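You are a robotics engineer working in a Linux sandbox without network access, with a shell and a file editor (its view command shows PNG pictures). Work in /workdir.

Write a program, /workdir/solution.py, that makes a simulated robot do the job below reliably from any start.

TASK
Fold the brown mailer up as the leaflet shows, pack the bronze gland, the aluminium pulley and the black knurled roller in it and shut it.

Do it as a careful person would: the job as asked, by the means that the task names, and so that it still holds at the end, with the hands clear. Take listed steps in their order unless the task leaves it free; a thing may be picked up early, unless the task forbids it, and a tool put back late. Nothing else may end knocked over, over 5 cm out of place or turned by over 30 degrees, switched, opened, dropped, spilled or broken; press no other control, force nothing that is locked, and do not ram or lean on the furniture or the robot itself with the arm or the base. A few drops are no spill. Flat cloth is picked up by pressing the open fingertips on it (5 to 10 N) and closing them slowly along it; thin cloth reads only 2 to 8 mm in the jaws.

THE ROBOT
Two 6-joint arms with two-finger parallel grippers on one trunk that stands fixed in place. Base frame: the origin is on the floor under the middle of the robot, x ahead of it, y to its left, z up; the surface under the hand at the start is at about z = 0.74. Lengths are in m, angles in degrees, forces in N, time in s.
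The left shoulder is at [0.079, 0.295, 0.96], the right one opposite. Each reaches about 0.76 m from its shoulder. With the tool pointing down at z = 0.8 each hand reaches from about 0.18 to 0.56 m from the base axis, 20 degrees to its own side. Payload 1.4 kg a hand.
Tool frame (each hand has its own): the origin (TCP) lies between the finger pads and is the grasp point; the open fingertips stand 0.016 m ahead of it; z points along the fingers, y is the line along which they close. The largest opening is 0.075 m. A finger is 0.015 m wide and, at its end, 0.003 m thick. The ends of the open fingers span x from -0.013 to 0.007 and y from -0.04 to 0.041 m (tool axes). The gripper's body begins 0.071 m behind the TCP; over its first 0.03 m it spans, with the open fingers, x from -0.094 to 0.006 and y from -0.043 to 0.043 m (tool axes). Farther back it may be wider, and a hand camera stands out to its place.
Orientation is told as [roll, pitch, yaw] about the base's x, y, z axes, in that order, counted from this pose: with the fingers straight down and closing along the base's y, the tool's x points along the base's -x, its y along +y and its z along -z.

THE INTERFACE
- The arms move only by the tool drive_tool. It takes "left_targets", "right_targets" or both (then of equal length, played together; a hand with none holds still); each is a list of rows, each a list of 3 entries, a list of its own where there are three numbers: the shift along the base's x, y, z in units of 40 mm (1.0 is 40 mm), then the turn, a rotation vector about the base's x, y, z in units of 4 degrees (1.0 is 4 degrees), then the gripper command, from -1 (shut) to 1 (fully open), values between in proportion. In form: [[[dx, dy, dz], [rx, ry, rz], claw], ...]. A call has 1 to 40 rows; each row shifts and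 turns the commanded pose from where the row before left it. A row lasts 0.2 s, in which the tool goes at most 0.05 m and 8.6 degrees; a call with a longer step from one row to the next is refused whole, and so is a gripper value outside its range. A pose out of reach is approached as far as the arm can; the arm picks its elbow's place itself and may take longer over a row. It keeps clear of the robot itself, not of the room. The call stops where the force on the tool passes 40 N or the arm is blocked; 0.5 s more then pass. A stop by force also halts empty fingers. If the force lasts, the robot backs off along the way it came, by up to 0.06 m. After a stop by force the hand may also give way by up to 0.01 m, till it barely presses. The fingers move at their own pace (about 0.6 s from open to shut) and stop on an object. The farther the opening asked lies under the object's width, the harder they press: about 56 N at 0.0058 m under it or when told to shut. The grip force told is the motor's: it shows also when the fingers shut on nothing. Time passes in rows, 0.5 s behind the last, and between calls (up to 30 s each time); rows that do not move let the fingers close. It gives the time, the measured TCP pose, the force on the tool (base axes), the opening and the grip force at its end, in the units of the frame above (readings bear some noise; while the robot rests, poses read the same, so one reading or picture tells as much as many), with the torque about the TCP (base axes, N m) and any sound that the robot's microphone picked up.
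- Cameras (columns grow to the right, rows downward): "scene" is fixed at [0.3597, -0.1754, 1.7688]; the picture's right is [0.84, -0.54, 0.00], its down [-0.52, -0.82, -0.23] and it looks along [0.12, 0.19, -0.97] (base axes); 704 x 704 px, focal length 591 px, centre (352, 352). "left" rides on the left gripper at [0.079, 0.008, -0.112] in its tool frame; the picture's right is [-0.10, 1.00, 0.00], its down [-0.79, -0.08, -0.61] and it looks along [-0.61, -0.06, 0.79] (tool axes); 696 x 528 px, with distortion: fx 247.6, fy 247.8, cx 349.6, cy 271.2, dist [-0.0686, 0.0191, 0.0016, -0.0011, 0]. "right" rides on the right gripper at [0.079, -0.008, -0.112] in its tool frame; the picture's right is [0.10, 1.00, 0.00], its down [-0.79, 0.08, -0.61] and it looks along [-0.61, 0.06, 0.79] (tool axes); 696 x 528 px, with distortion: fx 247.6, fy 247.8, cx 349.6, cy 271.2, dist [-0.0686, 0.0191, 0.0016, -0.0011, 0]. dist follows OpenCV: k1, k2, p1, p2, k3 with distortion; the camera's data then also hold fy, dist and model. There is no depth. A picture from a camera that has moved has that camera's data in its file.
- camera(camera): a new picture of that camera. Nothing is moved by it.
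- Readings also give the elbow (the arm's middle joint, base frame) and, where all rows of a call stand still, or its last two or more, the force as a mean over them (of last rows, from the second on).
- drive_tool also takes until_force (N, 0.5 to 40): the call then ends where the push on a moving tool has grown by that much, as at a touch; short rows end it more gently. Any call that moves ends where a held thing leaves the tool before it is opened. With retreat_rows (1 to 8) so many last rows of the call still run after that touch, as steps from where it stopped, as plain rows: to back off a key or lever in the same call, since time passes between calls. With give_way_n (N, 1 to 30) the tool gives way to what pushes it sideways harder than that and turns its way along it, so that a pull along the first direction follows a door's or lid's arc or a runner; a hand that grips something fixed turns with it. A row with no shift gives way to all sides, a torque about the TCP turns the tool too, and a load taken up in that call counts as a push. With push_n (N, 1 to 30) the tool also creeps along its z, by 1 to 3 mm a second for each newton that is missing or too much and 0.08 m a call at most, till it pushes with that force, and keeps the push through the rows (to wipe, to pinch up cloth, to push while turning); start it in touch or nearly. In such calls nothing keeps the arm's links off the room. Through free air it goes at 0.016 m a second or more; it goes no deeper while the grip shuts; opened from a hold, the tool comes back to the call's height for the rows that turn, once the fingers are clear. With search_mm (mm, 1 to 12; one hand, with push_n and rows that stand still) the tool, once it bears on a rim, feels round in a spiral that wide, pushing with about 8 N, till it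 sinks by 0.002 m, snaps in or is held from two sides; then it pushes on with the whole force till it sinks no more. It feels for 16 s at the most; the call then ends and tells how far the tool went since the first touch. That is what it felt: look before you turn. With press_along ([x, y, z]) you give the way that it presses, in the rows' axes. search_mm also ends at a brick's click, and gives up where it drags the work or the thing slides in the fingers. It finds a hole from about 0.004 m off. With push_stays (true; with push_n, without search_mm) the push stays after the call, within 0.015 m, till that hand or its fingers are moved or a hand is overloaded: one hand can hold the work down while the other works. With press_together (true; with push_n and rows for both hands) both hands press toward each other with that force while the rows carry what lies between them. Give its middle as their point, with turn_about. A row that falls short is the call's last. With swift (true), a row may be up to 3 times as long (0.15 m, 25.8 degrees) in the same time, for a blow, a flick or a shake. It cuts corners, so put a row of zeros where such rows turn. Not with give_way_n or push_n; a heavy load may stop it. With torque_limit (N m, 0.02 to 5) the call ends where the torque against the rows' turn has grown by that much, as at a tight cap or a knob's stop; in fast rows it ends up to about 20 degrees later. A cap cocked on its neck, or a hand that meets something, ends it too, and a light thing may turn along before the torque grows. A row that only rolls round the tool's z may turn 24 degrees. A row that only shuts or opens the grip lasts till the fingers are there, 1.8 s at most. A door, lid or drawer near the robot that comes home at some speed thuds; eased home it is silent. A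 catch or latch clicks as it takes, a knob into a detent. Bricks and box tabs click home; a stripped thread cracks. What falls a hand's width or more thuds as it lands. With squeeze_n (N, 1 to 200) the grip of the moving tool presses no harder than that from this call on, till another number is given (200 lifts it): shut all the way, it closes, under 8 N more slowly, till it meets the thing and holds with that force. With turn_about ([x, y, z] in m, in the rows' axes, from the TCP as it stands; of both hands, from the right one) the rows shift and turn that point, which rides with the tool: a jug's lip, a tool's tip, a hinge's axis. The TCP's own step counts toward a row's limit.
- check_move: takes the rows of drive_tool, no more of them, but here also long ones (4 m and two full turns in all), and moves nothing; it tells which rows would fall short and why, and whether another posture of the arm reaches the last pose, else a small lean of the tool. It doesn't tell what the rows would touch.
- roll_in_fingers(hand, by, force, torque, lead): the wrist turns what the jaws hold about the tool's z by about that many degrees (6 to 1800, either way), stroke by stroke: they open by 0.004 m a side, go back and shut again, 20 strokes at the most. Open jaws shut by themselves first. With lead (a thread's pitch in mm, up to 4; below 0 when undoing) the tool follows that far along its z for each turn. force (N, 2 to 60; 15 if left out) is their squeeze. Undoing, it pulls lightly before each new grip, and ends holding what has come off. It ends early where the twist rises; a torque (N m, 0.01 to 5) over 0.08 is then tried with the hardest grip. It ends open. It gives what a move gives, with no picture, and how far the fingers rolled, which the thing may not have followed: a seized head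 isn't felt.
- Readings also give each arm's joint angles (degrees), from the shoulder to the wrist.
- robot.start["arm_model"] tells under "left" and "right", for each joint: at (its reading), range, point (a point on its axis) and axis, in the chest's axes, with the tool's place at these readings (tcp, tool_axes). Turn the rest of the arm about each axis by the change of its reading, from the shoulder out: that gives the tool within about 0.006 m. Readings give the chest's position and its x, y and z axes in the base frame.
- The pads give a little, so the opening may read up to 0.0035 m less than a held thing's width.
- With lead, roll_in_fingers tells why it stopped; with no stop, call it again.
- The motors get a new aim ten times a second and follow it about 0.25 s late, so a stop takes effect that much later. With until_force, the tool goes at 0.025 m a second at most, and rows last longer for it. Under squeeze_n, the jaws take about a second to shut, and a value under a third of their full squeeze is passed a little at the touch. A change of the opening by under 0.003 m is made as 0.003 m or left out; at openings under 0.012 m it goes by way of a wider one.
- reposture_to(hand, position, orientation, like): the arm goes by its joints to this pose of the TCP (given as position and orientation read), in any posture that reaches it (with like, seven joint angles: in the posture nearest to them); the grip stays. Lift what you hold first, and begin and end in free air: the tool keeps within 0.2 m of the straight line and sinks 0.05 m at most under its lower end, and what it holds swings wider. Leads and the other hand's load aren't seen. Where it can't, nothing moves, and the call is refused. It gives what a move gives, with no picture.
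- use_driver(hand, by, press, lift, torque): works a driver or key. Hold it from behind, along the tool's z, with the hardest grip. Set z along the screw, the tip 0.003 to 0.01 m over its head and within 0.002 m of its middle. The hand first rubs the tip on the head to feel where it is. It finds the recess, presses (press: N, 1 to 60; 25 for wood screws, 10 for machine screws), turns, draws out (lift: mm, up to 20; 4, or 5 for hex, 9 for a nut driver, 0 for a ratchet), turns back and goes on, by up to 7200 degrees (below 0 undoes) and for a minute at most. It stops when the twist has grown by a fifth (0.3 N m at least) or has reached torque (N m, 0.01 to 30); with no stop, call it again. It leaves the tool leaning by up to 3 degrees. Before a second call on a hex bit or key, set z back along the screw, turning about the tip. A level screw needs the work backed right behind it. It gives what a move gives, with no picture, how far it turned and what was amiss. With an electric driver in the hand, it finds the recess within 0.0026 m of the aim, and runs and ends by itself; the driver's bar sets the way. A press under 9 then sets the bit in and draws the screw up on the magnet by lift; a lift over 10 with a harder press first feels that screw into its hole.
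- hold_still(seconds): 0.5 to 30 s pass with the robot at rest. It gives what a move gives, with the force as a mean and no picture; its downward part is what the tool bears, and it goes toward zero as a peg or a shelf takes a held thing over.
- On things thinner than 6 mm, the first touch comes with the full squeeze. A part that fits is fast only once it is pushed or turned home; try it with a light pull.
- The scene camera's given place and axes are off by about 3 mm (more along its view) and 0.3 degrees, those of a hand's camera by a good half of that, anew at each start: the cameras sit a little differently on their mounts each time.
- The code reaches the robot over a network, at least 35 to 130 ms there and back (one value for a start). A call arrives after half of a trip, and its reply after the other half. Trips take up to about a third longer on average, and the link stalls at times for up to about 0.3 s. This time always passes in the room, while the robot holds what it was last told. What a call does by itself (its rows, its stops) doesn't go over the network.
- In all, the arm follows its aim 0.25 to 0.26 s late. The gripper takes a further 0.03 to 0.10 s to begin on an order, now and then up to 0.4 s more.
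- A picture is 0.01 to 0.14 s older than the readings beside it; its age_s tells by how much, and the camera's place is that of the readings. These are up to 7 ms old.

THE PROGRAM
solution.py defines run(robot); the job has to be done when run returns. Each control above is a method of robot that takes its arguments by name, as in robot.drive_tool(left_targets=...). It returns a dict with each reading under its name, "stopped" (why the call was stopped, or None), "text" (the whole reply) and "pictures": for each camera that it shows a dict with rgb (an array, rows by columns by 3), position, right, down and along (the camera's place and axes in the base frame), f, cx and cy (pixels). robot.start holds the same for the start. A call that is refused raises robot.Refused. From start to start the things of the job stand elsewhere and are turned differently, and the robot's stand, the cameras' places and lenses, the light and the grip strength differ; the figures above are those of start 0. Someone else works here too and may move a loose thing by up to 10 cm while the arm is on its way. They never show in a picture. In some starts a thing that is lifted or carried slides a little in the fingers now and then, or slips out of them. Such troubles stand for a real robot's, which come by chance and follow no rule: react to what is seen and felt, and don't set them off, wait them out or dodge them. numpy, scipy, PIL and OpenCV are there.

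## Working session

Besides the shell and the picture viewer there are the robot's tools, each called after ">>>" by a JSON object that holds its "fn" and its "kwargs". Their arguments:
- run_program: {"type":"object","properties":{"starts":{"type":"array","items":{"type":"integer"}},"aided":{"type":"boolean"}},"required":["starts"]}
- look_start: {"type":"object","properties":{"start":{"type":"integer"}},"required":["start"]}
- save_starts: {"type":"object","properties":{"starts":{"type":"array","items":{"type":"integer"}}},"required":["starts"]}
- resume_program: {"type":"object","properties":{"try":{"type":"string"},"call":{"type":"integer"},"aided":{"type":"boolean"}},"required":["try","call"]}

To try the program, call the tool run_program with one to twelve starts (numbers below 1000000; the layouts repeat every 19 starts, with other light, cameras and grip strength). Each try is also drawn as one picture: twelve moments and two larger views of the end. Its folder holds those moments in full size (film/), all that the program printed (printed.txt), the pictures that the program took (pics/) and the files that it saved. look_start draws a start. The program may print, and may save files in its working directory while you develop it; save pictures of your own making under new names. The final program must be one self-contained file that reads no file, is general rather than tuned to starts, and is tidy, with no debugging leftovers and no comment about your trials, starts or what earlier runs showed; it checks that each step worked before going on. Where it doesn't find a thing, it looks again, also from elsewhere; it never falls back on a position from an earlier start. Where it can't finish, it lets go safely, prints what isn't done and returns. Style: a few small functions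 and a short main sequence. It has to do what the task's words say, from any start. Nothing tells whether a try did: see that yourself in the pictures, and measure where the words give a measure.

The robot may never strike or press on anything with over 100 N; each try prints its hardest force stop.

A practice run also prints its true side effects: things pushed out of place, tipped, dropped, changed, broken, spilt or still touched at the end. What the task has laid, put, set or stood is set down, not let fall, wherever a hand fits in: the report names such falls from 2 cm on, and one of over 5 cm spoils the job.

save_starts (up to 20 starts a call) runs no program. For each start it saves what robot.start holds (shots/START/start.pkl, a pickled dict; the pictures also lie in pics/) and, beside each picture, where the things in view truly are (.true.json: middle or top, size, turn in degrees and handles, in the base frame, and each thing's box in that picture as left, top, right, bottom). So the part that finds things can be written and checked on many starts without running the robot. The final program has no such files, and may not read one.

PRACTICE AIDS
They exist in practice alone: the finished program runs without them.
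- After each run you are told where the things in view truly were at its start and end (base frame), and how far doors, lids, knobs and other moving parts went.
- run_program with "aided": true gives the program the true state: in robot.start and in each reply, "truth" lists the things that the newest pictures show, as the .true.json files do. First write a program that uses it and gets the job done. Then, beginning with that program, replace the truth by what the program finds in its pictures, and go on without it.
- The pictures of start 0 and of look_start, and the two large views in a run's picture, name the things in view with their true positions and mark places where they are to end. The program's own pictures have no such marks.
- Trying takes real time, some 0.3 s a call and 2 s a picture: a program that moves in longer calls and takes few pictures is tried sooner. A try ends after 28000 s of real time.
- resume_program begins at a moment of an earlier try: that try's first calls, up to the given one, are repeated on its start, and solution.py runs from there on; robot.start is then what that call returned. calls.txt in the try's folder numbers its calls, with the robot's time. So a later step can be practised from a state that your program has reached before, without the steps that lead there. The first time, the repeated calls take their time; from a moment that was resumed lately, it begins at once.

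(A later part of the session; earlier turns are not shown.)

>>> {"fn": "run_program", "kwargs": {"starts": [320,321,322,323,324,325,326,327,328,329,330,331], "aided": true}}

```text
start 320: the program ran to its end; ended at 943 s after 660 calls; force stops 0; side effects: none; picture: runs/117_start320/film.png
truly, at the start (base frame, m): brown mailer middle [0.313, 0.054, 0.741], turned -97.0 degrees; bronze gland middle [0.54, 0.201, 0.748], turned 119.0 degrees; brown mailer inside top [0.317, 0.054, 0.743], turned -97.0 degrees; aluminium pulley middle [0.314, 0.379, 0.748], turned 23.0 degrees; black knurled roller middle [0.449, -0.222, 0.748], turned 167.0 degrees; brown mailer left inner wall middle [0.338, 0.256, 0.741], turned to 0.0 degrees (shut 90.0, open 0.0); brown mailer left wall top middle [0.334, 0.221, 0.741], turned to 0.0 degrees (shut 90.0, open 0.0); brown mailer left outer wall middle [0.329, 0.185, 0.741], turned to -0.0 degrees (shut 90.0, open 0.0); brown mailer left back ear middle [0.413, 0.161, 0.741], turned to 0.0 degrees (shut 90.0, open 0.0); brown mailer right outer wall middle [0.297, -0.076, 0.741], turned to -0.0 degrees (shut 90.0, open 0.0); brown mailer right wall top middle [0.292, -0.112, 0.741], turned to 0.0 degrees (shut 90.0, open 0.0); brown mailer right front ear middle [0.213, -0.053, 0.741], turned to -0.0 degrees (shut 90.0, open 0.0); brown mailer left front ear middle [0.243, 0.183, 0.741], turned to -0.0 degrees (shut 90.0, open 0.0); brown mailer right inner wall middle [0.288, -0.148, 0.741], turned to 0.0 degrees (shut 90.0, open 0.0); brown mailer right back ear middle [0.383, -0.074, 0.741], turned to 0.0 degrees (shut 90.0, open 0.0); brown mailer left lid wing middle [0.498, 0.143, 0.741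], turned to 0.0 degrees (shut 90.0, open 0.0)
truly, at the end (base frame, m): brown mailer left wall top middle [0.413, 0.091, 0.808], turned to 90.3 degrees (shut 90.0, open 0.0); brown mailer right wall top middle [0.407, -0.099, 0.808], turned to 89.7 degrees (shut 90.0, open 0.0); brown mailer left outer wall middle [0.413, 0.094, 0.775], turned to 89.6 degrees (shut 90.0, open 0.0); brown mailer right outer wall middle [0.407, -0.103, 0.775], turned to 89.6 degrees (shut 90.0, open 0.0); brown mailer left lid wing middle [0.414, 0.083, 0.781], turned to 89.1 degrees (shut 90.0, open 0.0); brown mailer left inner wall middle [0.413, 0.087, 0.775], turned to 89.1 degrees (shut 90.0, open 0.0); brown mailer right lid wing middle [0.409, -0.091, 0.781], turned to 90.7 degrees (shut 90.0, open 0.0); brown mailer right inner wall middle [0.407, -0.095, 0.775], turned to 89.7 degrees (shut 90.0, open 0.0); brown mailer lid middle [0.41, -0.004, 0.805], turned to 91.4 degrees (shut 90.0, open 0.0); brown mailer front wall middle [0.356, -0.002, 0.774], turned to 89.2 degrees (shut 90.0, open 0.0); brown mailer tuck flap middle [0.359, -0.003, 0.773], turned to 88.2 degrees (shut 90.0, open 0.0); brown mailer back wall middle [0.463, -0.006, 0.775], turned to 91.2 degrees (shut 90.0, open 0.0); leaflet middle [0.728, 0.095, 0.873], turned -80.0 degrees
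truly, parts that move: brown mailer left inner wall turns from 90 (shut) to 0 (open) degrees: 0 at the start, 0 to 110.3 on the way, 89.1 at the end; brown mailer left wall top turns from 90 (shut) to 0 (open) degrees: 0 at the start, -0.1 to 98.5 on the way, 90.3 at the end; brown mailer left outer wall turns from 90 (shut) to 0 (open) degrees: -0 at the start, -0 to 90.5 on the way, 89.6 at the end; brown mailer left back ear turns from 90 (shut) to 0 (open) degrees: 0 at the start, -72.5 to 172 on the way, 89.5 at the end; brown mailer right outer wall turns from 90 (shut) to 0 (open) degrees: -0 at the start, -0 to 90.5 on the way, 89.6 at the end; brown mailer right wall top turns from 90 (shut) to 0 (open) degrees: 0 at the start, -0.3 to 98.8 on the way, 89.7 at the end; brown mailer right front ear turns from 90 (shut) to 0 (open) degrees: -0 at the start, -13 to 163.9 on the way, 89.5 at the end; brown mailer left front ear turns from 90 (shut) to 0 (open) degrees: -0 at the start, -13 to 163.2 on the way, 89.5 at the end
t319 10 fold the back wall: stopped in row 17 (left hand): the arm was blocked (hand on something outside); the comman
ALL DONE
t 943

start 321: the program ran to its end; ended at 906 s after 618 calls; force stops 0; side effects: none; picture: runs/117_start321/film.png
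truly, at the start (base frame, m): brown mailer middle [0.396, 0.111, 0.741], turned -131.0 degrees; bronze gland middle [0.441, 0.463, 0.748], turned 0.0 degrees; brown mailer inside top [0.399, 0.109, 0.743], turned -131.0 degrees; aluminium pulley middle [0.311, 0.43, 0.748], turned -69.0 degrees; black knurled roller middle [0.507, -0.155, 0.748], turned -138.0 degrees; brown mailer right wall top middle [0.286, -0.015, 0.741], turned to 0.0 degrees (shut 90.0, open 0.0); brown mailer right outer wall middle [0.31, 0.012, 0.741], turned to -0.0 degrees (shut 90.0, open 0.0); brown mailer right inner wall middle [0.263, -0.043, 0.741], turned to 0.0 degrees (shut 90.0, open 0.0); brown mailer right front ear middle [0.254, 0.078, 0.741], turned to -0.0 degrees (shut 90.0, open 0.0); brown mailer right back ear middle [0.383, -0.034, 0.741], turned to 0.0 degrees (shut 90.0, open 0.0); brown mailer front wall middle [0.331, 0.168, 0.741], turned to 0.0 degrees (shut 90.0, open 0.0); brown mailer back wall middle [0.462, 0.054, 0.741], turned to -0.0 degrees (shut 90.0, open 0.0); brown mailer right lid wing middle [0.454, -0.086, 0.741], turned to 0.0 degrees (shut 90.0, open 0.0); brown mailer left front ear middle [0.409, 0.257, 0.741], turned to -0.0 degrees (shut 90.0, open 0.0); brown mailer lid middle [0.527, -0.001, 0.741], turned to -0.0 degrees (shut 90.0, open 0.0); brown mailer left outer wall middle [0.482, 0.211, 0.741], turned to -0.0 degrees (shut 90.0, open 0.0)
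truly, at the end (base frame, m): brown mailer middle [0.409, 0.005, 0.741], turned -90.0 degrees; brown mailer left wall top middle [0.409, 0.1, 0.808], turned to 90.3 degrees (shut 90.0, open 0.0); brown mailer right wall top middle [0.41, -0.091, 0.808], turned to 89.4 degrees (shut 90.0, open 0.0); brown mailer left outer wall middle [0.409, 0.103, 0.775], turned to 89.6 degrees (shut 90.0, open 0.0); brown mailer left lid wing middle [0.41, 0.091, 0.781], turned to 90.8 degrees (shut 90.0, open 0.0); brown mailer left inner wall middle [0.409, 0.096, 0.775], turned to 89.1 degrees (shut 90.0, open 0.0); brown mailer right outer wall middle [0.41, -0.094, 0.775], turned to 89.6 degrees (shut 90.0, open 0.0); brown mailer right lid wing middle [0.411, -0.083, 0.781], turned to 89.1 degrees (shut 90.0, open 0.0); brown mailer right inner wall middle [0.41, -0.087, 0.775], turned to 90.0 degrees (shut 90.0, open 0.0); brown mailer lid middle [0.41, 0.005, 0.805], turned to 91.4 degrees (shut 90.0, open 0.0); brown mailer front wall middle [0.355, 0.004, 0.774], turned to 89.2 degrees (shut 90.0, open 0.0); brown mailer tuck flap middle [0.358, 0.005, 0.773], turned to 88.2 degrees (shut 90.0, open 0.0); brown mailer back wall middle [0.463, 0.005, 0.775], turned to 91.2 degrees (shut 90.0, open 0.0)
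truly, parts that move: brown mailer right wall top turns from 90 (shut) to 0 (open) degrees: 0 at the start, -0.3 to 91 on the way, 89.4 at the end; brown mailer right outer wall turns from 90 (shut) to 0 (open) degrees: -0 at the start, -0 to 90.5 on the way, 89.6 at the end; brown mailer right inner wall turns from 90 (shut) to 0 (open) degrees: 0 at the start, 0 to 110.4 on the way, 90 at the end; brown mailer right front ear turns from 90 (shut) to 0 (open) degrees: -0 at the start, -10.2 to 164.7 on the way, 89.5 at the end; brown mailer right back ear turns from 90 (shut) to 0 (open) degrees: 0 at the start, -76.6 to 171.8 on the way, 89.5 at the end; brown mailer front wall turns from 90 (shut) to 0 (open) degrees: 0 at the start, 0 to 139.9 on the way, 89.2 at the end; brown mailer back wall turns from 90 (shut) to 0 (open) degrees: -0 at the start, -0 to 161.9 on the way, 91.2 at the end; brown mailer right lid wing turns from 90 (shut) to 0 (open) degrees: 0 at the start, 0 to 172 on the way, 89.1 at the end
ALL DONE
t 905

start 322: the program ran to its end; ended at 946 s after 644 calls; force stops 0; side effects: none; picture: runs/117_start322/film.png
truly, at the start (base frame, m): brown mailer middle [0.282, 0.126, 0.741], turned -102.0 degrees; bronze gland middle [0.497, 0.301, 0.748], turned -161.0 degrees; brown mailer inside top [0.286, 0.125, 0.743], turned -102.0 degrees; aluminium pulley middle [0.447, 0.465, 0.748], turned -178.0 degrees; black knurled roller middle [0.455, -0.144, 0.748], turned -60.0 degrees; brown mailer right outer wall middle [0.254, -0.002, 0.741], turned to -0.0 degrees (shut 90.0, open 0.0); brown mailer right wall top middle [0.246, -0.038, 0.741], turned to 0.0 degrees (shut 90.0, open 0.0); brown mailer right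 back ear middle [0.34, -0.008, 0.741], turned to 0.0 degrees (shut 90.0, open 0.0); brown mailer right inner wall middle [0.238, -0.073, 0.741], turned to 0.0 degrees (shut 90.0, open 0.0); brown mailer right front ear middle [0.173, 0.029, 0.741], turned to -0.0 degrees (shut 90.0, open 0.0); brown mailer left front ear middle [0.224, 0.261, 0.741], turned to -0.0 degrees (shut 90.0, open 0.0); brown mailer left wall top middle [0.318, 0.29, 0.741], turned to 0.0 degrees (shut 90.0, open 0.0); brown mailer left outer wall middle [0.31, 0.255, 0.741], turned to -0.0 degrees (shut 90.0, open 0.0); brown mailer left inner wall middle [0.326, 0.325, 0.741], turned to 0.0 degrees (shut 90.0, open 0.0); brown mailer back wall middle [0.367, 0.108, 0.741], turned to -0.0 degrees (shut 90.0, open 0.0); brown mailer right lid wing middle [0.427, -0.02, 0.741], turned to 0.0 degrees (shut 90.0, open 0.0)
truly, at the end (base frame, m): brown mailer middle [0.409, 0.007, 0.741], turned -88.0 degrees; brown mailer left wall top middle [0.406, 0.102, 0.808], turned to 86.3 degrees (shut 90.0, open 0.0); brown mailer right wall top middle [0.411, -0.088, 0.808], turned to 89.7 degrees (shut 90.0, open 0.0); brown mailer left outer wall middle [0.406, 0.105, 0.775], turned to 89.6 degrees (shut 90.0, open 0.0); brown mailer left lid wing middle [0.407, 0.094, 0.781], turned to 89.7 degrees (shut 90.0, open 0.0); brown mailer left inner wall middle [0.406, 0.098, 0.775], turned to 93.1 degrees (shut 90.0, open 0.0); brown mailer right outer wall middle [0.411, -0.092, 0.775], turned to 89.6 degrees (shut 90.0, open 0.0); brown mailer right inner wall middle [0.411, -0.084, 0.775], turned to 89.7 degrees (shut 90.0, open 0.0); brown mailer right lid wing middle [0.412, -0.074, 0.781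], turned to 103.3 degrees (shut 90.0, open 0.0); brown mailer lid middle [0.409, 0.007, 0.805], turned to 91.4 degrees (shut 90.0, open 0.0); brown mailer front wall middle [0.354, 0.005, 0.774], turned to 89.2 degrees (shut 90.0, open 0.0); brown mailer tuck flap middle [0.357, 0.006, 0.773], turned to 88.2 degrees (shut 90.0, open 0.0); brown mailer back wall middle [0.462, 0.008, 0.775], turned to 91.2 degrees (shut 90.0, open 0.0)
truly, parts that move: brown mailer right outer wall turns from 90 (shut) to 0 (open) degrees: -0 at the start, -0 to 90.6 on the way, 89.6 at the end; brown mailer right wall top turns from 90 (shut) to 0 (open) degrees: 0 at the start, -0.3 to 98.4 on the way, 89.7 at the end; brown mailer right back ear turns from 90 (shut) to 0 (open) degrees: 0 at the start, -38.2 to 169.9 on the way, 89.8 at the end; brown mailer right inner wall turns from 90 (shut) to 0 (open) degrees: 0 at the start, 0 to 110.4 on the way, 89.7 at the end; brown mailer right front ear turns from 90 (shut) to 0 (open) degrees: -0 at the start, -7.7 to 166.5 on the way, 89.8 at the end; brown mailer left front ear turns from 90 (shut) to 0 (open) degrees: -0 at the start, -7.7 to 165.6 on the way, 89.5 at the end; brown mailer left wall top turns from 90 (shut) to 0 (open) degrees: 0 at the start, 0 to 98.6 on the way, 86.3 at the end; brown mailer left outer wall turns from 90 (shut) to 0 (open) degrees: -0 at the start, -0 to 90.5 on the way, 89.6 at the end
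ALL DONE
t 946

start 323: the program ran to its end; ended at 995 s after 697 calls; force stops 0; side effects: none; picture: runs/117_start323/film.png
truly, at the start (base frame, m): brown mailer middle [0.438, 0.074, 0.741], turned -60.0 degrees; bronze gland middle [0.469, 0.304, 0.748], turned 146.0 degrees; brown mailer inside top [0.442, 0.076, 0.743], turned -60.0 degrees; aluminium pulley middle [0.77, 0.261, 0.748], turned 176.0 degrees; black knurled roller middle [0.632, -0.307, 0.748], turned 83.0 degrees; brown mailer right front ear middle [0.423, -0.071, 0.741], turned to -0.0 degrees (shut 90.0, open 0.0); brown mailer front wall middle [0.363, 0.031, 0.741], turned to 0.0 degrees (shut 90.0, open 0.0); brown mailer right outer wall middle [0.504, -0.04, 0.741], turned to -0.0 degrees (shut 90.0, open 0.0); brown mailer right wall top middle [0.522, -0.071, 0.741], turned to 0.0 degrees (shut 90.0, open 0.0); brown mailer right inner wall middle [0.54, -0.102, 0.741], turned to 0.0 degrees (shut 90.0, open 0.0); brown mailer left front ear middle [0.305, 0.134, 0.741], turned to -0.0 degrees (shut 90.0, open 0.0); brown mailer right back ear middle [0.572, 0.014, 0.741], turned to 0.0 degrees (shut 90.0, open 0.0); brown mailer back wall middle [0.514, 0.118, 0.741], turned to -0.0 degrees (shut 90.0, open 0.0); brown mailer left outer wall middle [0.372, 0.188, 0.741], turned to -0.0 degrees (shut 90.0, open 0.0); brown mailer left wall top middle [0.354, 0.22, 0.741], turned to 0.0 degrees (shut 90.0, open 0.0); brown mailer left inner wall middle [0.336, 0.251, 0.741], turned to 0.0 degrees (shut 90.0, open 0.0)
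truly, at the end (base frame, m): brown mailer middle [0.408, 0.011, 0.741], turned -89.0 degrees; brown mailer left wall top middle [0.406, 0.106, 0.808], turned to 89.5 degrees (shut 90.0, open 0.0); brown mailer left outer wall middle [0.406, 0.109, 0.775], turned to 89.6 degrees (shut 90.0, open 0.0); brown mailer right wall top middle [0.409, -0.084, 0.808], turned to 89.8 degrees (shut 90.0, open 0.0); brown mailer left lid wing middle [0.408, 0.097, 0.781], turned to 90.7 degrees (shut 90.0, open 0.0); brown mailer left inner wall middle [0.406, 0.102, 0.775], turned to 89.9 degrees (shut 90.0, open 0.0); brown mailer right outer wall middle [0.41, -0.088, 0.775], turned to 89.6 degrees (shut 90.0, open 0.0); brown mailer right inner wall middle [0.409, -0.081, 0.775], turned to 89.6 degrees (shut 90.0, open 0.0); brown mailer right lid wing middle [0.411, -0.071, 0.781], turned to 102.8 degrees (shut 90.0, open 0.0); brown mailer lid middle [0.408, 0.011, 0.805], turned to 91.4 degrees (shut 90.0, open 0.0); brown mailer front wall middle [0.353, 0.01, 0.774], turned to 89.2 degrees (shut 90.0, open 0.0); brown mailer tuck flap middle [0.356, 0.01, 0.773], turned to 88.2 degrees (shut 90.0, open 0.0); brown mailer back wall middle [0.461, 0.012, 0.775], turned to 91.2 degrees (shut 90.0, open 0.0)
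truly, parts that move: brown mailer right front ear turns from 90 (shut) to 0 (open) degrees: -0 at the start, -6.9 to 166.6 on the way, 89.5 at the end; brown mailer front wall turns from 90 (shut) to 0 (open) degrees: 0 at the start, 0 to 138.4 on the way, 89.2 at the end; brown mailer right outer wall turns from 90 (shut) to 0 (open) degrees: -0 at the start, -0 to 90.5 on the way, 89.6 at the end; brown mailer right wall top turns from 90 (shut) to 0 (open) degrees: 0 at the start, -0.3 to 98.8 on the way, 89.8 at the end; brown mailer right inner wall turns from 90 (shut) to 0 (open) degrees: 0 at the start, 0 to 107 on the way, 89.6 at the end; brown mailer left front ear turns from 90 (shut) to 0 (open) degrees: -0 at the start, -6.9 to 163 on the way, 89.5 at the end; brown mailer right back ear turns from 90 (shut) to 0 (open) degrees: 0 at the start, -72.8 to 172 on the way, 89.5 at the end; brown mailer back wall turns from 90 (shut) to 0 (open) degrees: -0 at the start, -0.1 to 160.7 on the way, 91.2 at the end
ALL DONE
t 995

start 324: the program ran to its end; ended at 897 s after 635 calls; force stops 0; side effects: none; picture: runs/117_start324/film.png
truly, at the start (base frame, m): brown mailer middle [0.4, -0.045, 0.741], turned -99.0 degrees; bronze gland middle [0.366, 0.366, 0.748], turned -113.0 degrees; brown mailer inside top [0.404, -0.046, 0.743], turned -99.0 degrees; aluminium pulley middle [0.541, 0.176, 0.748], turned -103.0 degrees; black knurled roller middle [0.541, -0.246, 0.748], turned -36.0 degrees; brown mailer right front ear middle [0.296, -0.148, 0.741], turned to -0.0 degrees (shut 90.0, open 0.0); brown mailer front wall middle [0.315, -0.031, 0.741], turned to 0.0 degrees (shut 90.0, open 0.0); brown mailer right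 outer wall middle [0.379, -0.175, 0.741], turned to -0.0 degrees (shut 90.0, open 0.0); brown mailer right wall top middle [0.373, -0.211, 0.741], turned to 0.0 degrees (shut 90.0, open 0.0); brown mailer right inner wall middle [0.367, -0.246, 0.741], turned to 0.0 degrees (shut 90.0, open 0.0); brown mailer left inner wall middle [0.434, 0.156, 0.741], turned to 0.0 degrees (shut 90.0, open 0.0); brown mailer right back ear middle [0.465, -0.177, 0.741], turned to 0.0 degrees (shut 90.0, open 0.0); brown mailer left front ear middle [0.335, 0.086, 0.741], turned to -0.0 degrees (shut 90.0, open 0.0); brown mailer left wall top middle [0.428, 0.12, 0.741], turned to 0.0 degrees (shut 90.0, open 0.0); brown mailer back wall middle [0.486, -0.06, 0.741], turned to -0.0 degrees (shut 90.0, open 0.0); brown mailer left outer wall middle [0.422, 0.084, 0.741], turned to -0.0 degrees (shut 90.0, open 0.0)
truly, at the end (base frame, m): brown mailer right wall top middle [0.406, -0.099, 0.808], turned to 88.2 degrees (shut 90.0, open 0.0); brown mailer left wall top middle [0.405, 0.091, 0.808], turned to 90.2 degrees (shut 90.0, open 0.0); brown mailer left outer wall middle [0.405, 0.094, 0.775], turned to 89.6 degrees (shut 90.0, open 0.0); brown mailer right outer wall middle [0.406, -0.103, 0.775], turned to 89.6 degrees (shut 90.0, open 0.0); brown mailer left lid wing middle [0.406, 0.083, 0.781], turned to 89.1 degrees (shut 90.0, open 0.0); brown mailer right lid wing middle [0.407, -0.091, 0.781], turned to 90.1 degrees (shut 90.0, open 0.0); brown mailer right inner wall middle [0.406, -0.095, 0.775], turned to 91.2 degrees (shut 90.0, open 0.0); brown mailer left inner wall middle [0.405, 0.087, 0.775], turned to 89.2 degrees (shut 90.0, open 0.0); brown mailer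 lid middle [0.406, -0.004, 0.805], turned to 91.4 degrees (shut 90.0, open 0.0); brown mailer front wall middle [0.351, -0.004, 0.774], turned to 89.2 degrees (shut 90.0, open 0.0); brown mailer tuck flap middle [0.354, -0.004, 0.773], turned to 88.2 degrees (shut 90.0, open 0.0); brown mailer back wall middle [0.459, -0.004, 0.775], turned to 91.1 degrees (shut 90.0, open 0.0)
truly, parts that move: brown mailer right front ear turns from 90 (shut) to 0 (open) degrees: -0 at the start, -11.3 to 163.2 on the way, 89.5 at the end; brown mailer front wall turns from 90 (shut) to 0 (open) degrees: 0 at the start, 0 to 140.4 on the way, 89.2 at the end; brown mailer right outer wall turns from 90 (shut) to 0 (open) degrees: -0 at the start, -0 to 90.5 on the way, 89.6 at the end; brown mailer right wall top turns from 90 (shut) to 0 (open) degrees: 0 at the start, -0.3 to 98.8 on the way, 88.2 at the end; brown mailer right inner wall turns from 90 (shut) to 0 (open) degrees: 0 at the start, 0 to 110.8 on the way, 91.2 at the end; brown mailer left inner wall turns from 90 (shut) to 0 (open) degrees: 0 at the start, 0 to 110.2 on the way, 89.2 at the end; brown mailer right back ear turns from 90 (shut) to 0 (open) degrees: 0 at the start, -74.4 to 165.3 on the way, 89.5 at the end; brown mailer left front ear turns from 90 (shut) to 0 (open) degrees: -0 at the start, -11.3 to 164.7 on the way, 89.5 at the end
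ALL DONE
t 896

start 325: the program ran to its end; ended at 940 s after 678 calls; force stops 0; side effects: none; picture: runs/117_start325/film.png
truly, at the start (base frame, m): brown mailer middle [0.456, 0.145, 0.741], turned -171.0 degrees; bronze gland middle [0.443, 0.372, 0.748], turned 109.0 degrees; brown mailer inside top [0.456, 0.141, 0.743], turned -171.0 degrees; aluminium pulley middle [0.562, 0.32, 0.748], turned 95.0 degrees; black knurled roller middle [0.416, -0.26, 0.748], turned 106.0 degrees; brown mailer right front ear middle [0.325, 0.211, 0.741], turned to -0.0 degrees (shut 90.0, open 0.0); brown mailer right back ear middle [0.352, 0.042, 0.741], turned to 0.0 degrees (shut 90.0, open 0.0); brown mailer right lid wing middle [0.373, -0.043, 0.741], turned to 0.0 degrees (shut 90.0, open 0.0); brown mailer right inner wall middle [0.255, 0.113, 0.741], turned to -0.0 degrees (shut 90.0, open 0.0); brown mailer right wall top middle [0.29, 0.119, 0.741], turned to -0.0 degrees (shut 90.0, open 0.0); brown mailer front wall middle [0.442, 0.231, 0.741], turned to 0.0 degrees (shut 90.0, open 0.0); brown mailer right outer wall middle [0.326, 0.124, 0.741], turned to -0.0 degrees (shut 90.0, open 0.0); brown mailer back wall middle [0.47, 0.059, 0.741], turned to -0.0 degrees (shut 90.0, open 0.0); brown mailer lid middle [0.483, -0.025, 0.741], turned to -0.0 degrees (shut 90.0, open 0.0); brown mailer left front ear middle [0.559, 0.249, 0.741], turned to -0.0 degrees (shut 90.0, open 0.0); brown mailer tuck flap middle [0.496, -0.106, 0.741], turned to -0.0 degrees (shut 90.0, open 0.0)
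truly, at the end (base frame, m): brown mailer right wall top middle [0.413, -0.102, 0.808], turned to 89.4 degrees (shut 90.0, open 0.0); brown mailer left wall top middle [0.407, 0.088, 0.808], turned to 89.8 degrees (shut 90.0, open 0.0); brown mailer right outer wall middle [0.414, -0.105, 0.775], turned to 89.6 degrees (shut 90.0, open 0.0); brown mailer right lid wing middle [0.415, -0.094, 0.781], turned to 89.1 degrees (shut 90.0, open 0.0); brown mailer left outer wall middle [0.407, 0.092, 0.775], turned to 89.6 degrees (shut 90.0, open 0.0); brown mailer right inner wall middle [0.413, -0.098, 0.775], turned to 90.0 degrees (shut 90.0, open 0.0); brown mailer left inner wall middle [0.407, 0.084, 0.775], turned to 89.6 degrees (shut 90.0, open 0.0); brown mailer left lid wing middle [0.409, 0.075, 0.781], turned to 103.2 degrees (shut 90.0, open 0.0); brown mailer lid middle [0.411, -0.007, 0.805], turned to 91.4 degrees (shut 90.0, open 0.0); brown mailer front wall middle [0.356, -0.009, 0.774], turned to 89.2 degrees (shut 90.0, open 0.0); brown mailer tuck flap middle [0.359, -0.009, 0.773], turned to 88.2 degrees (shut 90.0, open 0.0); brown mailer back wall middle [0.464, -0.005, 0.775], turned to 91.2 degrees (shut 90.0, open 0.0)
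truly, parts that move: brown mailer right front ear turns from 90 (shut) to 0 (open) degrees: -0 at the start, -9.7 to 161 on the way, 89.5 at the end; brown mailer right back ear turns from 90 (shut) to 0 (open) degrees: 0 at the start, -72.3 to 166.6 on the way, 89.5 at the end; brown mailer right lid wing turns from 90 (shut) to 0 (open) degrees: 0 at the start, 0 to 172 on the way, 89.1 at the end; brown mailer right inner wall turns from 90 (shut) to 0 (open) degrees: -0 at the start, -0 to 110.9 on the way, 90 at the end; brown mailer right wall top turns from 90 (shut) to 0 (open) degrees: -0 at the start, -0.3 to 99 on the way, 89.4 at the end; brown mailer front wall turns from 90 (shut) to 0 (open) degrees: 0 at the start, 0 to 139.7 on the way, 89.2 at the end; brown mailer right outer wall turns from 90 (shut) to 0 (open) degrees: -0 at the start, -0 to 90.5 on the way, 89.6 at the end; brown mailer back wall turns from 90 (shut) to 0 (open) degrees: -0 at the start, -0 to 160.5 on the way, 91.2 at the end
ALL DONE
t 940

start 326: the program ran to its end; ended at 972 s after 651 calls; force stops 0; side effects: none; picture: runs/117_start326/film.png
truly, at the start (base frame, m): brown mailer middle [0.432, -0.168, 0.741], turned -40.0 degrees; bronze gland middle [0.375, 0.171, 0.748], turned -133.0 degrees; brown mailer inside top [0.435, -0.165, 0.743], turned -40.0 degrees; aluminium pulley middle [0.547, 0.244, 0.748], turned 97.0 degrees; black knurled roller middle [0.476, -0.385, 0.748], turned 9.0 degrees; brown mailer front wall middle [0.377, -0.235, 0.741], turned to 0.0 degrees (shut 90.0, open 0.0); brown mailer left front ear middle [0.286, -0.158, 0.741], turned to -0.0 degrees (shut 90.0, open 0.0); brown mailer left outer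 wall middle [0.331, -0.084, 0.741], turned to -0.0 degrees (shut 90.0, open 0.0); brown mailer right front ear middle [0.469, -0.31, 0.741], turned to -0.0 degrees (shut 90.0, open 0.0); brown mailer left wall top middle [0.303, -0.061, 0.741], turned to 0.0 degrees (shut 90.0, open 0.0); brown mailer left inner wall middle [0.276, -0.038, 0.741], turned to 0.0 degrees (shut 90.0, open 0.0); brown mailer right outer wall middle [0.533, -0.252, 0.741], turned to -0.0 degrees (shut 90.0, open 0.0); brown mailer back wall middle [0.488, -0.101, 0.741], turned to -0.0 degrees (shut 90.0, open 0.0); brown mailer left back ear middle [0.396, -0.026, 0.741], turned to 0.0 degrees (shut 90.0, open 0.0); brown mailer right wall top middle [0.561, -0.276, 0.741], turned to 0.0 degrees (shut 90.0, open 0.0); brown mailer right back ear middle [0.578, -0.179, 0.741], turned to 0.0 degrees (shut 90.0, open 0.0)
truly, at the end (base frame, m): brown mailer right wall top middle [0.411, -0.106, 0.808], turned to 89.2 degrees (shut 90.0, open 0.0); brown mailer left wall top middle [0.405, 0.085, 0.808], turned to 90.2 degrees (shut 90.0, open 0.0); brown mailer right outer wall middle [0.411, -0.109, 0.775], turned to 89.6 degrees (shut 90.0, open 0.0); brown mailer right lid wing middle [0.412, -0.098, 0.781], turned to 89.3 degrees (shut 90.0, open 0.0); brown mailer right inner wall middle [0.411, -0.102, 0.775], turned to 90.1 degrees (shut 90.0, open 0.0); brown mailer left outer wall middle [0.405, 0.088, 0.775], turned to 89.6 degrees (shut 90.0, open 0.0); brown mailer left inner wall middle [0.405, 0.081, 0.775], turned to 89.2 degrees (shut 90.0, open 0.0); brown mailer left lid wing middle [0.407, 0.071, 0.781], turned to 103.2 degrees (shut 90.0, open 0.0); brown mailer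 lid middle [0.408, -0.01, 0.805], turned to 91.4 degrees (shut 90.0, open 0.0); brown mailer front wall middle [0.353, -0.012, 0.774], turned to 89.2 degrees (shut 90.0, open 0.0); brown mailer tuck flap middle [0.356, -0.012, 0.773], turned to 88.2 degrees (shut 90.0, open 0.0); brown mailer back wall middle [0.461, -0.009, 0.775], turned to 91.1 degrees (shut 90.0, open 0.0)
truly, parts that move: brown mailer front wall turns from 90 (shut) to 0 (open) degrees: 0 at the start, 0 to 136.1 on the way, 89.2 at the end; brown mailer left front ear turns from 90 (shut) to 0 (open) degrees: -0 at the start, -2.9 to 166.1 on the way, 89.5 at the end; brown mailer left outer wall turns from 90 (shut) to 0 (open) degrees: -0 at the start, -0 to 90.5 on the way, 89.6 at the end; brown mailer right front ear turns from 90 (shut) to 0 (open) degrees: -0 at the start, -2.9 to 164.6 on the way, 89.5 at the end; brown mailer left wall top turns from 90 (shut) to 0 (open) degrees: 0 at the start, -0.2 to 98.6 on the way, 90.2 at the end; brown mailer left inner wall turns from 90 (shut) to 0 (open) degrees: 0 at the start, -0.3 to 110.8 on the way, 89.2 at the end; brown mailer right outer wall turns from 90 (shut) to 0 (open) degrees: -0 at the start, -0 to 90.5 on the way, 89.6 at the end; brown mailer back wall turns from 90 (shut) to 0 (open) degrees: -0 at the start, -0 to 159.4 on the way, 91.1 at the end
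ALL DONE
t 972

start 327: the program ran to its end; ended at 902 s after 639 calls; force stops 1, the hardest at 40 N; side effects: none; picture: runs/117_start327/film.png
truly, at the start (base frame, m): brown mailer middle [0.5, -0.004, 0.741], turned 35.0 degrees; bronze gland middle [0.38, 0.416, 0.748], turned 142.0 degrees; brown mailer inside top [0.497, 0.0, 0.743], turned 35.0 degrees; aluminium pulley middle [0.486, 0.318, 0.748], turned -1.0 degrees; black knurled roller middle [0.382, -0.178, 0.748], turned -124.0 degrees; brown mailer tuck flap middle [0.355, 0.205, 0.741], turned to -0.0 degrees (shut 90.0, open 0.0); brown mailer lid middle [0.401, 0.138, 0.741], turned to -0.0 degrees (shut 90.0, open 0.0); brown mailer left lid wing middle [0.31, 0.075, 0.741], turned to 0.0 degrees (shut 90.0, open 0.0); brown mailer right lid wing middle [0.493, 0.201, 0.741], turned to 0.0 degrees (shut 90.0, open 0.0); brown mailer back wall middle [0.45, 0.068, 0.741], turned to -0.0 degrees (shut 90.0, open 0.0); brown mailer left back ear middle [0.353, -0.001, 0.741], turned to 0.0 degrees (shut 90.0, open 0.0); brown mailer right back ear middle [0.549, 0.134, 0.741], turned to 0.0 degrees (shut 90.0, open 0.0); brown mailer left outer wall middle [0.391, -0.079, 0.741], turned to -0.0 degrees (shut 90.0, open 0.0); brown mailer right outer wall middle [0.608, 0.071, 0.741], turned to -0.0 degrees (shut 90.0, open 0.0); brown mailer left wall top middle [0.362, -0.099, 0.741], turned to 0.0 degrees (shut 90.0, open 0.0); brown mailer left inner wall middle [0.332, -0.12, 0.741], turned to 0.0 degrees (shut 90.0, open 0.0)
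truly, at the end (base frame, m): brown mailer middle [0.388, -0.001, 0.741], turned -91.0 degrees; brown mailer left wall top middle [0.39, 0.094, 0.808], turned to 87.1 degrees (shut 90.0, open 0.0); brown mailer right wall top middle [0.387, -0.096, 0.807], turned to 90.5 degrees (shut 90.0, open 0.0); brown mailer left outer wall middle [0.39, 0.097, 0.775], turned to 89.6 degrees (shut 90.0, open 0.0); brown mailer right outer wall middle [0.387, -0.1, 0.775], turned to 89.6 degrees (shut 90.0, open 0.0); brown mailer left lid wing middle [0.391, 0.086, 0.781], turned to 89.5 degrees (shut 90.0, open 0.0); brown mailer left inner wall middle [0.39, 0.09, 0.775], turned to 92.2 degrees (shut 90.0, open 0.0); brown mailer right inner wall middle [0.387, -0.093, 0.775], turned to 88.9 degrees (shut 90.0, open 0.0); brown mailer right lid wing middle [0.389, -0.083, 0.781], turned to 103.2 degrees (shut 90.0, open 0.0); brown mailer lid middle [0.389, -0.001, 0.805], turned to 91.4 degrees (shut 90.0, open 0.0); brown mailer front wall middle [0.334, -0.001, 0.774], turned to 89.2 degrees (shut 90.0, open 0.0); brown mailer tuck flap middle [0.337, -0.001, 0.773], turned to 88.2 degrees (shut 90.0, open 0.0); brown mailer back wall middle [0.442, -0.002, 0.775], turned to 91.1 degrees (shut 90.0, open 0.0)
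truly, parts that move: brown mailer tuck flap turns from 90 (shut) to 0 (open) degrees: -0 at the start, -0 to 131.2 on the way, 88.2 at the end; brown mailer lid turns from 90 (shut) to 0 (open) degrees: -0 at the start, -1.4 to 91.4 on the way, 91.4 at the end; brown mailer left lid wing turns from 90 (shut) to 0 (open) degrees: 0 at the start, -4.1 to 172 on the way, 89.5 at the end; brown mailer right lid wing turns from 90 (shut) to 0 (open) degrees: 0 at the start, 0 to 172 on the way, 103.2 at the end; brown mailer back wall turns from 90 (shut) to 0 (open) degrees: -0 at the start, -0 to 152.3 on the way, 91.1 at the end; brown mailer left back ear turns from 90 (shut) to 0 (open) degrees: 0 at the start, -44.2 to 169.7 on the way, 89.5 at the end; brown mailer right back ear turns from 90 (shut) to 0 (open) degrees: 0 at the start, -44.2 to 164.2 on the way, 89.5 at the end; brown mailer left outer wall turns from 90 (shut) to 0 (open) degrees: -0 at the start, -0 to 90.5 on the way, 89.6 at the end
t543 13 roll in the right wall: stopped in row 1 (right hand): the force on the tool passed its limit at 40 N (the reading
ALL DONE
t 902

start 328: the program ran to its end; ended at 951 s after 650 calls; force stops 0; side effects: none; picture: runs/117_start328/film.png
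truly, at the start (base frame, m): brown mailer middle [0.394, 0.085, 0.741], turned -47.0 degrees; bronze gland middle [0.487, 0.342, 0.748], turned -77.0 degrees; brown mailer inside top [0.397, 0.087, 0.743], turned -47.0 degrees; aluminium pulley middle [0.339, 0.38, 0.748], turned 89.0 degrees; black knurled roller middle [0.581, -0.125, 0.748], turned 164.0 degrees; brown mailer front wall middle [0.331, 0.025, 0.741], turned to 0.0 degrees (shut 90.0, open 0.0); brown mailer right front ear middle [0.413, -0.061, 0.741], turned to -0.0 degrees (shut 90.0, open 0.0); brown mailer left front ear middle [0.25, 0.112, 0.741], turned to -0.0 degrees (shut 90.0, open 0.0); brown mailer left inner wall middle [0.254, 0.233, 0.741], turned to 0.0 degrees (shut 90.0, open 0.0); brown mailer left wall top middle [0.279, 0.207, 0.741], turned to 0.0 degrees (shut 90.0, open 0.0); brown mailer left outer wall middle [0.304, 0.18, 0.741], turned to -0.0 degrees (shut 90.0, open 0.0); brown mailer left back ear middle [0.375, 0.23, 0.741], turned to 0.0 degrees (shut 90.0, open 0.0); brown mailer right outer wall middle [0.484, -0.011, 0.741], turned to -0.0 degrees (shut 90.0, open 0.0); brown mailer right wall top middle [0.509, -0.037, 0.741], turned to 0.0 degrees (shut 90.0, open 0.0); brown mailer left lid wing middle [0.443, 0.284, 0.741], turned to 0.0 degrees (shut 90.0, open 0.0); brown mailer back wall middle [0.458, 0.144, 0.741], turned to -0.0 degrees (shut 90.0, open 0.0)
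truly, at the end (base frame, m): brown mailer left wall top middle [0.411, 0.092, 0.807], turned to 93.3 degrees (shut 90.0, open 0.0); brown mailer right wall top middle [0.421, -0.098, 0.808], turned to 89.6 degrees (shut 90.0, open 0.0); brown mailer left outer wall middle [0.411, 0.096, 0.775], turned to 89.6 degrees (shut 90.0, open 0.0); brown mailer right outer wall middle [0.421, -0.101, 0.775], turned to 89.6 degrees (shut 90.0, open 0.0); brown mailer left inner wall middle [0.411, 0.089, 0.775], turned to 86.1 degrees (shut 90.0, open 0.0); brown mailer right inner wall middle [0.421, -0.094, 0.775], turned to 89.7 degrees (shut 90.0, open 0.0); brown mailer right lid wing middle [0.422, -0.088, 0.781], turned to 92.5 degrees (shut 90.0, open 0.0); brown mailer left lid wing middle [0.413, 0.079, 0.781], turned to 103.1 degrees (shut 90.0, open 0.0); brown mailer lid middle [0.416, -0.003, 0.805], turned to 91.4 degrees (shut 90.0, open 0.0); brown mailer front wall middle [0.361, -0.006, 0.774], turned to 89.2 degrees (shut 90.0, open 0.0); brown mailer tuck flap middle [0.364, -0.005, 0.773], turned to 88.2 degrees (shut 90.0, open 0.0); brown mailer back wall middle [0.469, 0.0, 0.775], turned to 91.1 degrees (shut 90.0, open 0.0); leaflet middle [0.749, 0.081, 0.873], turned -88.0 degrees
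truly, parts that move: brown mailer front wall turns from 90 (shut) to 0 (open) degrees: 0 at the start, 0 to 141.3 on the way, 89.2 at the end; brown mailer right front ear turns from 90 (shut) to 0 (open) degrees: -0 at the start, -13.2 to 163.5 on the way, 89.5 at the end; brown mailer left front ear turns from 90 (shut) to 0 (open) degrees: -0 at the start, -13.2 to 163.6 on the way, 89.5 at the end; brown mailer left inner wall turns from 90 (shut) to 0 (open) degrees: 0 at the start, -0.1 to 111.1 on the way, 86.1 at the end; brown mailer left wall top turns from 90 (shut) to 0 (open) degrees: 0 at the start, -0.1 to 98.4 on the way, 93.3 at the end; brown mailer left outer wall turns from 90 (shut) to 0 (open) degrees: -0 at the start, -0 to 90.5 on the way, 89.6 at the end; brown mailer left back ear turns from 90 (shut) to 0 (open) degrees: 0 at the start, -69.3 to 172 on the way, 89.5 at the end; brown mailer right outer wall turns from 90 (shut) to 0 (open) degrees: -0 at the start, -0 to 90.5 on the way, 89.6 at the end
ALL DONE
t 951

start 329: the program ran to its end; ended at 925 s after 640 calls; force stops 0; side effects: none; picture: runs/117_start329/film.png
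truly, at the start (base frame, m): brown mailer middle [0.525, 0.049, 0.741], turned 106.0 degrees; bronze gland middle [0.621, 0.323, 0.748], turned -28.0 degrees; brown mailer inside top [0.521, 0.048, 0.743], turned 106.0 degrees; aluminium pulley middle [0.325, 0.307, 0.748], turned -28.0 degrees; black knurled roller middle [0.372, -0.167, 0.748], turned 91.0 degrees; brown mailer tuck flap middle [0.281, -0.022, 0.741], turned to -0.0 degrees (shut 90.0, open 0.0); brown mailer lid middle [0.359, 0.001, 0.741], turned to -0.0 degrees (shut 90.0, open 0.0); brown mailer left lid wing middle [0.39, -0.106, 0.741], turned to 0.0 degrees (shut 90.0, open 0.0); brown mailer right lid wing middle [0.328, 0.108, 0.741], turned to 0.0 degrees (shut 90.0, open 0.0); brown mailer back wall middle [0.441, 0.025, 0.741], turned to -0.0 degrees (shut 90.0, open 0.0); brown mailer left back ear middle [0.476, -0.089, 0.741], turned to 0.0 degrees (shut 90.0, open 0.0); brown mailer right back ear middle [0.409, 0.139, 0.741], turned to 0.0 degrees (shut 90.0, open 0.0); brown mailer right inner wall middle [0.468, 0.244, 0.741], turned to 0.0 degrees (shut 90.0, open 0.0); brown mailer right wall top middle [0.478, 0.21, 0.741], turned to 0.0 degrees (shut 90.0, open 0.0); brown mailer right outer wall middle [0.488, 0.175, 0.741], turned to -0.0 degrees (shut 90.0, open 0.0); brown mailer left outer wall middle [0.561, -0.077, 0.741], turned to -0.0 degrees (shut 90.0, open 0.0)
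truly, at the end (base frame, m): brown mailer left wall top middle [0.401, 0.103, 0.808], turned to 89.7 degrees (shut 90.0, open 0.0); brown mailer right wall top middle [0.407, -0.087, 0.808], turned to 89.6 degrees (shut 90.0, open 0.0); brown mailer left outer wall middle [0.401, 0.106, 0.775], turned to 89.6 degrees (shut 90.0, open 0.0); brown mailer left lid wing middle [0.402, 0.095, 0.781], turned to 89.2 degrees (shut 90.0, open 0.0); brown mailer left inner wall middle [0.401, 0.099, 0.775], turned to 89.7 degrees (shut 90.0, open 0.0); brown mailer right outer wall middle [0.407, -0.09, 0.775], turned to 89.6 degrees (shut 90.0, open 0.0); brown mailer right lid wing middle [0.408, -0.079, 0.781], turned to 90.6 degrees (shut 90.0, open 0.0); brown mailer right inner wall middle [0.407, -0.083, 0.775], turned to 89.7 degrees (shut 90.0, open 0.0); brown mailer lid middle [0.404, 0.008, 0.805], turned to 91.4 degrees (shut 90.0, open 0.0); brown mailer front wall middle [0.349, 0.006, 0.774], turned to 89.2 degrees (shut 90.0, open 0.0); brown mailer tuck flap middle [0.352, 0.006, 0.773], turned to 88.2 degrees (shut 90.0, open 0.0); brown mailer back wall middle [0.457, 0.01, 0.775], turned to 91.2 degrees (shut 90.0, open 0.0)
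truly, parts that move: brown mailer tuck flap turns from 90 (shut) to 0 (open) degrees: -0 at the start, -0 to 129.6 on the way, 88.2 at the end; brown mailer lid turns from 90 (shut) to 0 (open) degrees: -0 at the start, -4.7 to 91.4 on the way, 91.4 at the end; brown mailer left lid wing turns from 90 (shut) to 0 (open) degrees: 0 at the start, -3.2 to 172 on the way, 89.2 at the end; brown mailer right lid wing turns from 90 (shut) to 0 (open) degrees: 0 at the start, 0 to 172 on the way, 90.6 at the end; brown mailer back wall turns from 90 (shut) to 0 (open) degrees: -0 at the start, -0 to 159.5 on the way, 91.2 at the end; brown mailer left back ear turns from 90 (shut) to 0 (open) degrees: 0 at the start, -68.7 to 172 on the way, 89.5 at the end; brown mailer right back ear turns from 90 (shut) to 0 (open) degrees: 0 at the start, -68.7 to 167.4 on the way, 89.5 at the end; brown mailer right inner wall turns from 90 (shut) to 0 (open) degrees: 0 at the start, 0 to 110.8 on the way, 89.7 at the end
ALL DONE
t 925

start 330: the program ran to its end; ended at 1005 s after 714 calls; force stops 0; side effects: none; picture: runs/117_start330/film.png
truly, at the start (base frame, m): brown mailer middle [0.269, -0.01, 0.741], turned -84.0 degrees; bronze gland middle [0.514, 0.248, 0.748], turned -40.0 degrees; brown mailer inside top [0.273, -0.009, 0.743], turned -84.0 degrees; aluminium pulley middle [0.585, 0.15, 0.748], turned -85.0 degrees; black knurled roller middle [0.381, -0.418, 0.748], turned -176.0 degrees; brown mailer left back ear middle [0.342, 0.117, 0.741], turned to 0.0 degrees (shut 90.0, open 0.0); brown mailer left outer wall middle [0.256, 0.121, 0.741], turned to -0.0 degrees (shut 90.0, open 0.0); brown mailer left wall top middle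 [0.252, 0.157, 0.741], turned to 0.0 degrees (shut 90.0, open 0.0); brown mailer left inner wall middle [0.249, 0.193, 0.741], turned to 0.0 degrees (shut 90.0, open 0.0); brown mailer right outer wall middle [0.282, -0.141, 0.741], turned to -0.0 degrees (shut 90.0, open 0.0); brown mailer left lid wing middle [0.43, 0.118, 0.741], turned to 0.0 degrees (shut 90.0, open 0.0); brown mailer right wall top middle [0.285, -0.177, 0.741], turned to 0.0 degrees (shut 90.0, open 0.0); brown mailer right back ear middle [0.366, -0.12, 0.741], turned to 0.0 degrees (shut 90.0, open 0.0); brown mailer left front ear middle [0.172, 0.1, 0.741], turned to -0.0 degrees (shut 90.0, open 0.0); brown mailer back wall middle [0.356, -0.001, 0.741], turned to -0.0 degrees (shut 90.0, open 0.0); brown mailer right inner wall middle [0.289, -0.212, 0.741], turned to 0.0 degrees (shut 90.0, open 0.0)
truly, at the end (base frame, m): brown mailer middle [0.44, -0.002, 0.741], turned -79.0 degrees; bronze gland middle [0.442, 0.041, 0.751], turned -24.0 degrees; aluminium pulley middle [0.462, -0.036, 0.751], turned -58.0 degrees; black knurled roller middle [0.418, -0.006, 0.751], turned -146.0 degrees; brown mailer left wall top middle [0.422, 0.091, 0.808], turned to 90.2 degrees (shut 90.0, open 0.0); brown mailer left lid wing middle [0.419, 0.083, 0.817], turned to 89.0 degrees (shut 90.0, open 0.0); brown mailer right lid wing middle [0.453, -0.089, 0.817], turned to 89.0 degrees (shut 90.0, open 0.0); brown mailer right wall top middle [0.458, -0.095, 0.808], turned to 89.8 degrees (shut 90.0, open 0.0); brown mailer left outer wall middle [0.421, 0.095, 0.775], turned to 89.6 degrees (shut 90.0, open 0.0); brown mailer right outer wall middle [0.459, -0.099, 0.775], turned to 89.6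 degrees (shut 90.0, open 0.0); brown mailer right inner wall middle [0.458, -0.092, 0.775], turned to 89.6 degrees (shut 90.0, open 0.0); brown mailer tuck flap middle [0.382, -0.013, 0.854], turned to 61.2 degrees (shut 90.0, open 0.0); brown mailer lid middle [0.45, 0.0, 0.837], turned to 54.1 degrees (shut 90.0, open 0.0); brown mailer front wall middle [0.388, -0.012, 0.774], turned to 90.8 degrees (shut 90.0, open 0.0); brown mailer back wall middle [0.493, 0.008, 0.775], turned to 91.1 degrees (shut 90.0, open 0.0); leaflet middle [0.767, -0.132, 0.873], turned -99.0 degrees
truly, parts that move: brown mailer left back ear turns from 90 (shut) to 0 (open) degrees: 0 at the start, -70.9 to 172 on the way, 89.5 at the end; brown mailer left outer wall turns from 90 (shut) to 0 (open) degrees: -0 at the start, -0 to 90.4 on the way, 89.6 at the end; brown mailer left wall top turns from 90 (shut) to 0 (open) degrees: 0 at the start, -0.2 to 97.9 on the way, 90.2 at the end; brown mailer left inner wall turns from 90 (shut) to 0 (open) degrees: 0 at the start, -0.1 to 110.4 on the way, 89.2 at the end; brown mailer right outer wall turns from 90 (shut) to 0 (open) degrees: -0 at the start, -0 to 90.5 on the way, 89.6 at the end; brown mailer left lid wing turns from 90 (shut) to 0 (open) degrees: 0 at the start, -3.6 to 172 on the way, 89 at the end; brown mailer right wall top turns from 90 (shut) to 0 (open) degrees: 0 at the start, -0.3 to 98.8 on the way, 89.8 at the end; brown mailer right back ear turns from 90 (shut) to 0 (open) degrees: 0 at the start, -70.9 to 167.7 on the way, 89.5 at the end
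t882 20 shut the lid: the lid does not stay shut
t939 20 shut the lid: the lid does not stay shut
t995 20 shut the lid: the lid does not stay shut
GAVE UP
t 1005

start 331: the program ran to its end; ended at 934 s after 655 calls; force stops 0; side effects: none; picture: runs/117_start331/film.png
truly, at the start (base frame, m): brown mailer middle [0.358, -0.08, 0.741], turned -30.0 degrees; bronze gland middle [0.319, 0.351, 0.748], turned -176.0 degrees; brown mailer inside top [0.36, -0.076, 0.743], turned -30.0 degrees; aluminium pulley middle [0.505, 0.363, 0.748], turned -73.0 degrees; black knurled roller middle [0.428, -0.306, 0.748], turned 133.0 degrees; brown mailer left lid wing middle [0.348, 0.125, 0.741], turned to 0.0 degrees (shut 90.0, open 0.0); brown mailer left back ear middle [0.298, 0.054, 0.741], turned to 0.0 degrees (shut 90.0, open 0.0); brown mailer front wall middle [0.315, -0.155, 0.741], turned to 0.0 degrees (shut 90.0, open 0.0); brown mailer lid middle [0.444, 0.07, 0.741], turned to -0.0 degrees (shut 90.0, open 0.0); brown mailer left wall top middle [0.213, 0.004, 0.741], turned to -0.0 degrees (shut 90.0, open 0.0); brown mailer left outer wall middle [0.244, -0.014, 0.741], turned to -0.0 degrees (shut 90.0, open 0.0); brown mailer left front ear middle [0.212, -0.094, 0.741], turned to -0.0 degrees (shut 90.0, open 0.0); brown mailer back wall middle [0.402, -0.004, 0.741], turned to -0.0 degrees (shut 90.0, open 0.0); brown mailer left inner wall middle [0.182, 0.022, 0.741], turned to -0.0 degrees (shut 90.0, open 0.0); brown mailer tuck flap middle [0.485, 0.141, 0.741], turned to -0.0 degrees (shut 90.0, open 0.0); brown mailer right front ear middle [0.418, -0.213, 0.741], turned to -0.0 degrees (shut 90.0, open 0.0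)
truly, at the end (base frame, m): brown mailer right wall top middle [0.403, -0.088, 0.808], turned to 89.5 degrees (shut 90.0, open 0.0); brown mailer left wall top middle [0.413, 0.102, 0.807], turned to 90.9 degrees (shut 90.0, open 0.0); brown mailer right outer wall middle [0.403, -0.091, 0.775], turned to 89.6 degrees (shut 90.0, open 0.0); brown mailer left outer wall middle [0.413, 0.105, 0.775], turned to 89.6 degrees (shut 90.0, open 0.0); brown mailer right inner wall middle [0.403, -0.084, 0.775], turned to 89.9 degrees (shut 90.0, open 0.0); brown mailer left lid wing middle [0.414, 0.094, 0.781], turned to 89.1 degrees (shut 90.0, open 0.0); brown mailer right lid wing middle [0.405, -0.079, 0.781], turned to 92.1 degrees (shut 90.0, open 0.0); brown mailer left inner wall middle [0.412, 0.098, 0.775], turned to 88.5 degrees (shut 90.0, open 0.0); brown mailer lid middle [0.408, 0.007, 0.805], turned to 91.4 degrees (shut 90.0, open 0.0); brown mailer front wall middle [0.353, 0.01, 0.774], turned to 89.2 degrees (shut 90.0, open 0.0); brown mailer tuck flap middle [0.356, 0.01, 0.773], turned to 88.2 degrees (shut 90.0, open 0.0); brown mailer back wall middle [0.461, 0.004, 0.775], turned to 91.1 degrees (shut 90.0, open 0.0); leaflet middle [0.774, 0.066, 0.873], turned -78.0 degrees
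truly, parts that move: brown mailer left lid wing turns from 90 (shut) to 0 (open) degrees: 0 at the start, -2.4 to 172 on the way, 89.1 at the end; brown mailer left back ear turns from 90 (shut) to 0 (open) degrees: 0 at the start, -72 to 172 on the way, 89.5 at the end; brown mailer front wall turns from 90 (shut) to 0 (open) degrees: 0 at the start, 0 to 139.9 on the way, 89.2 at the end; brown mailer lid turns from 90 (shut) to 0 (open) degrees: -0 at the start, -5.3 to 91.4 on the way, 91.4 at the end; brown mailer left wall top turns from 90 (shut) to 0 (open) degrees: -0 at the start, -0 to 97.9 on the way, 90.9 at the end; brown mailer left outer wall turns from 90 (shut) to 0 (open) degrees: -0 at the start, -0 to 90.4 on the way, 89.6 at the end; brown mailer left front ear turns from 90 (shut) to 0 (open) degrees: -0 at the start, -10.4 to 162.8 on the way, 89.5 at the end; brown mailer back wall turns from 90 (shut) to 0 (open) degrees: -0 at the start, -0 to 160.4 on the way, 91.1 at the end
ALL DONE
t 934
```

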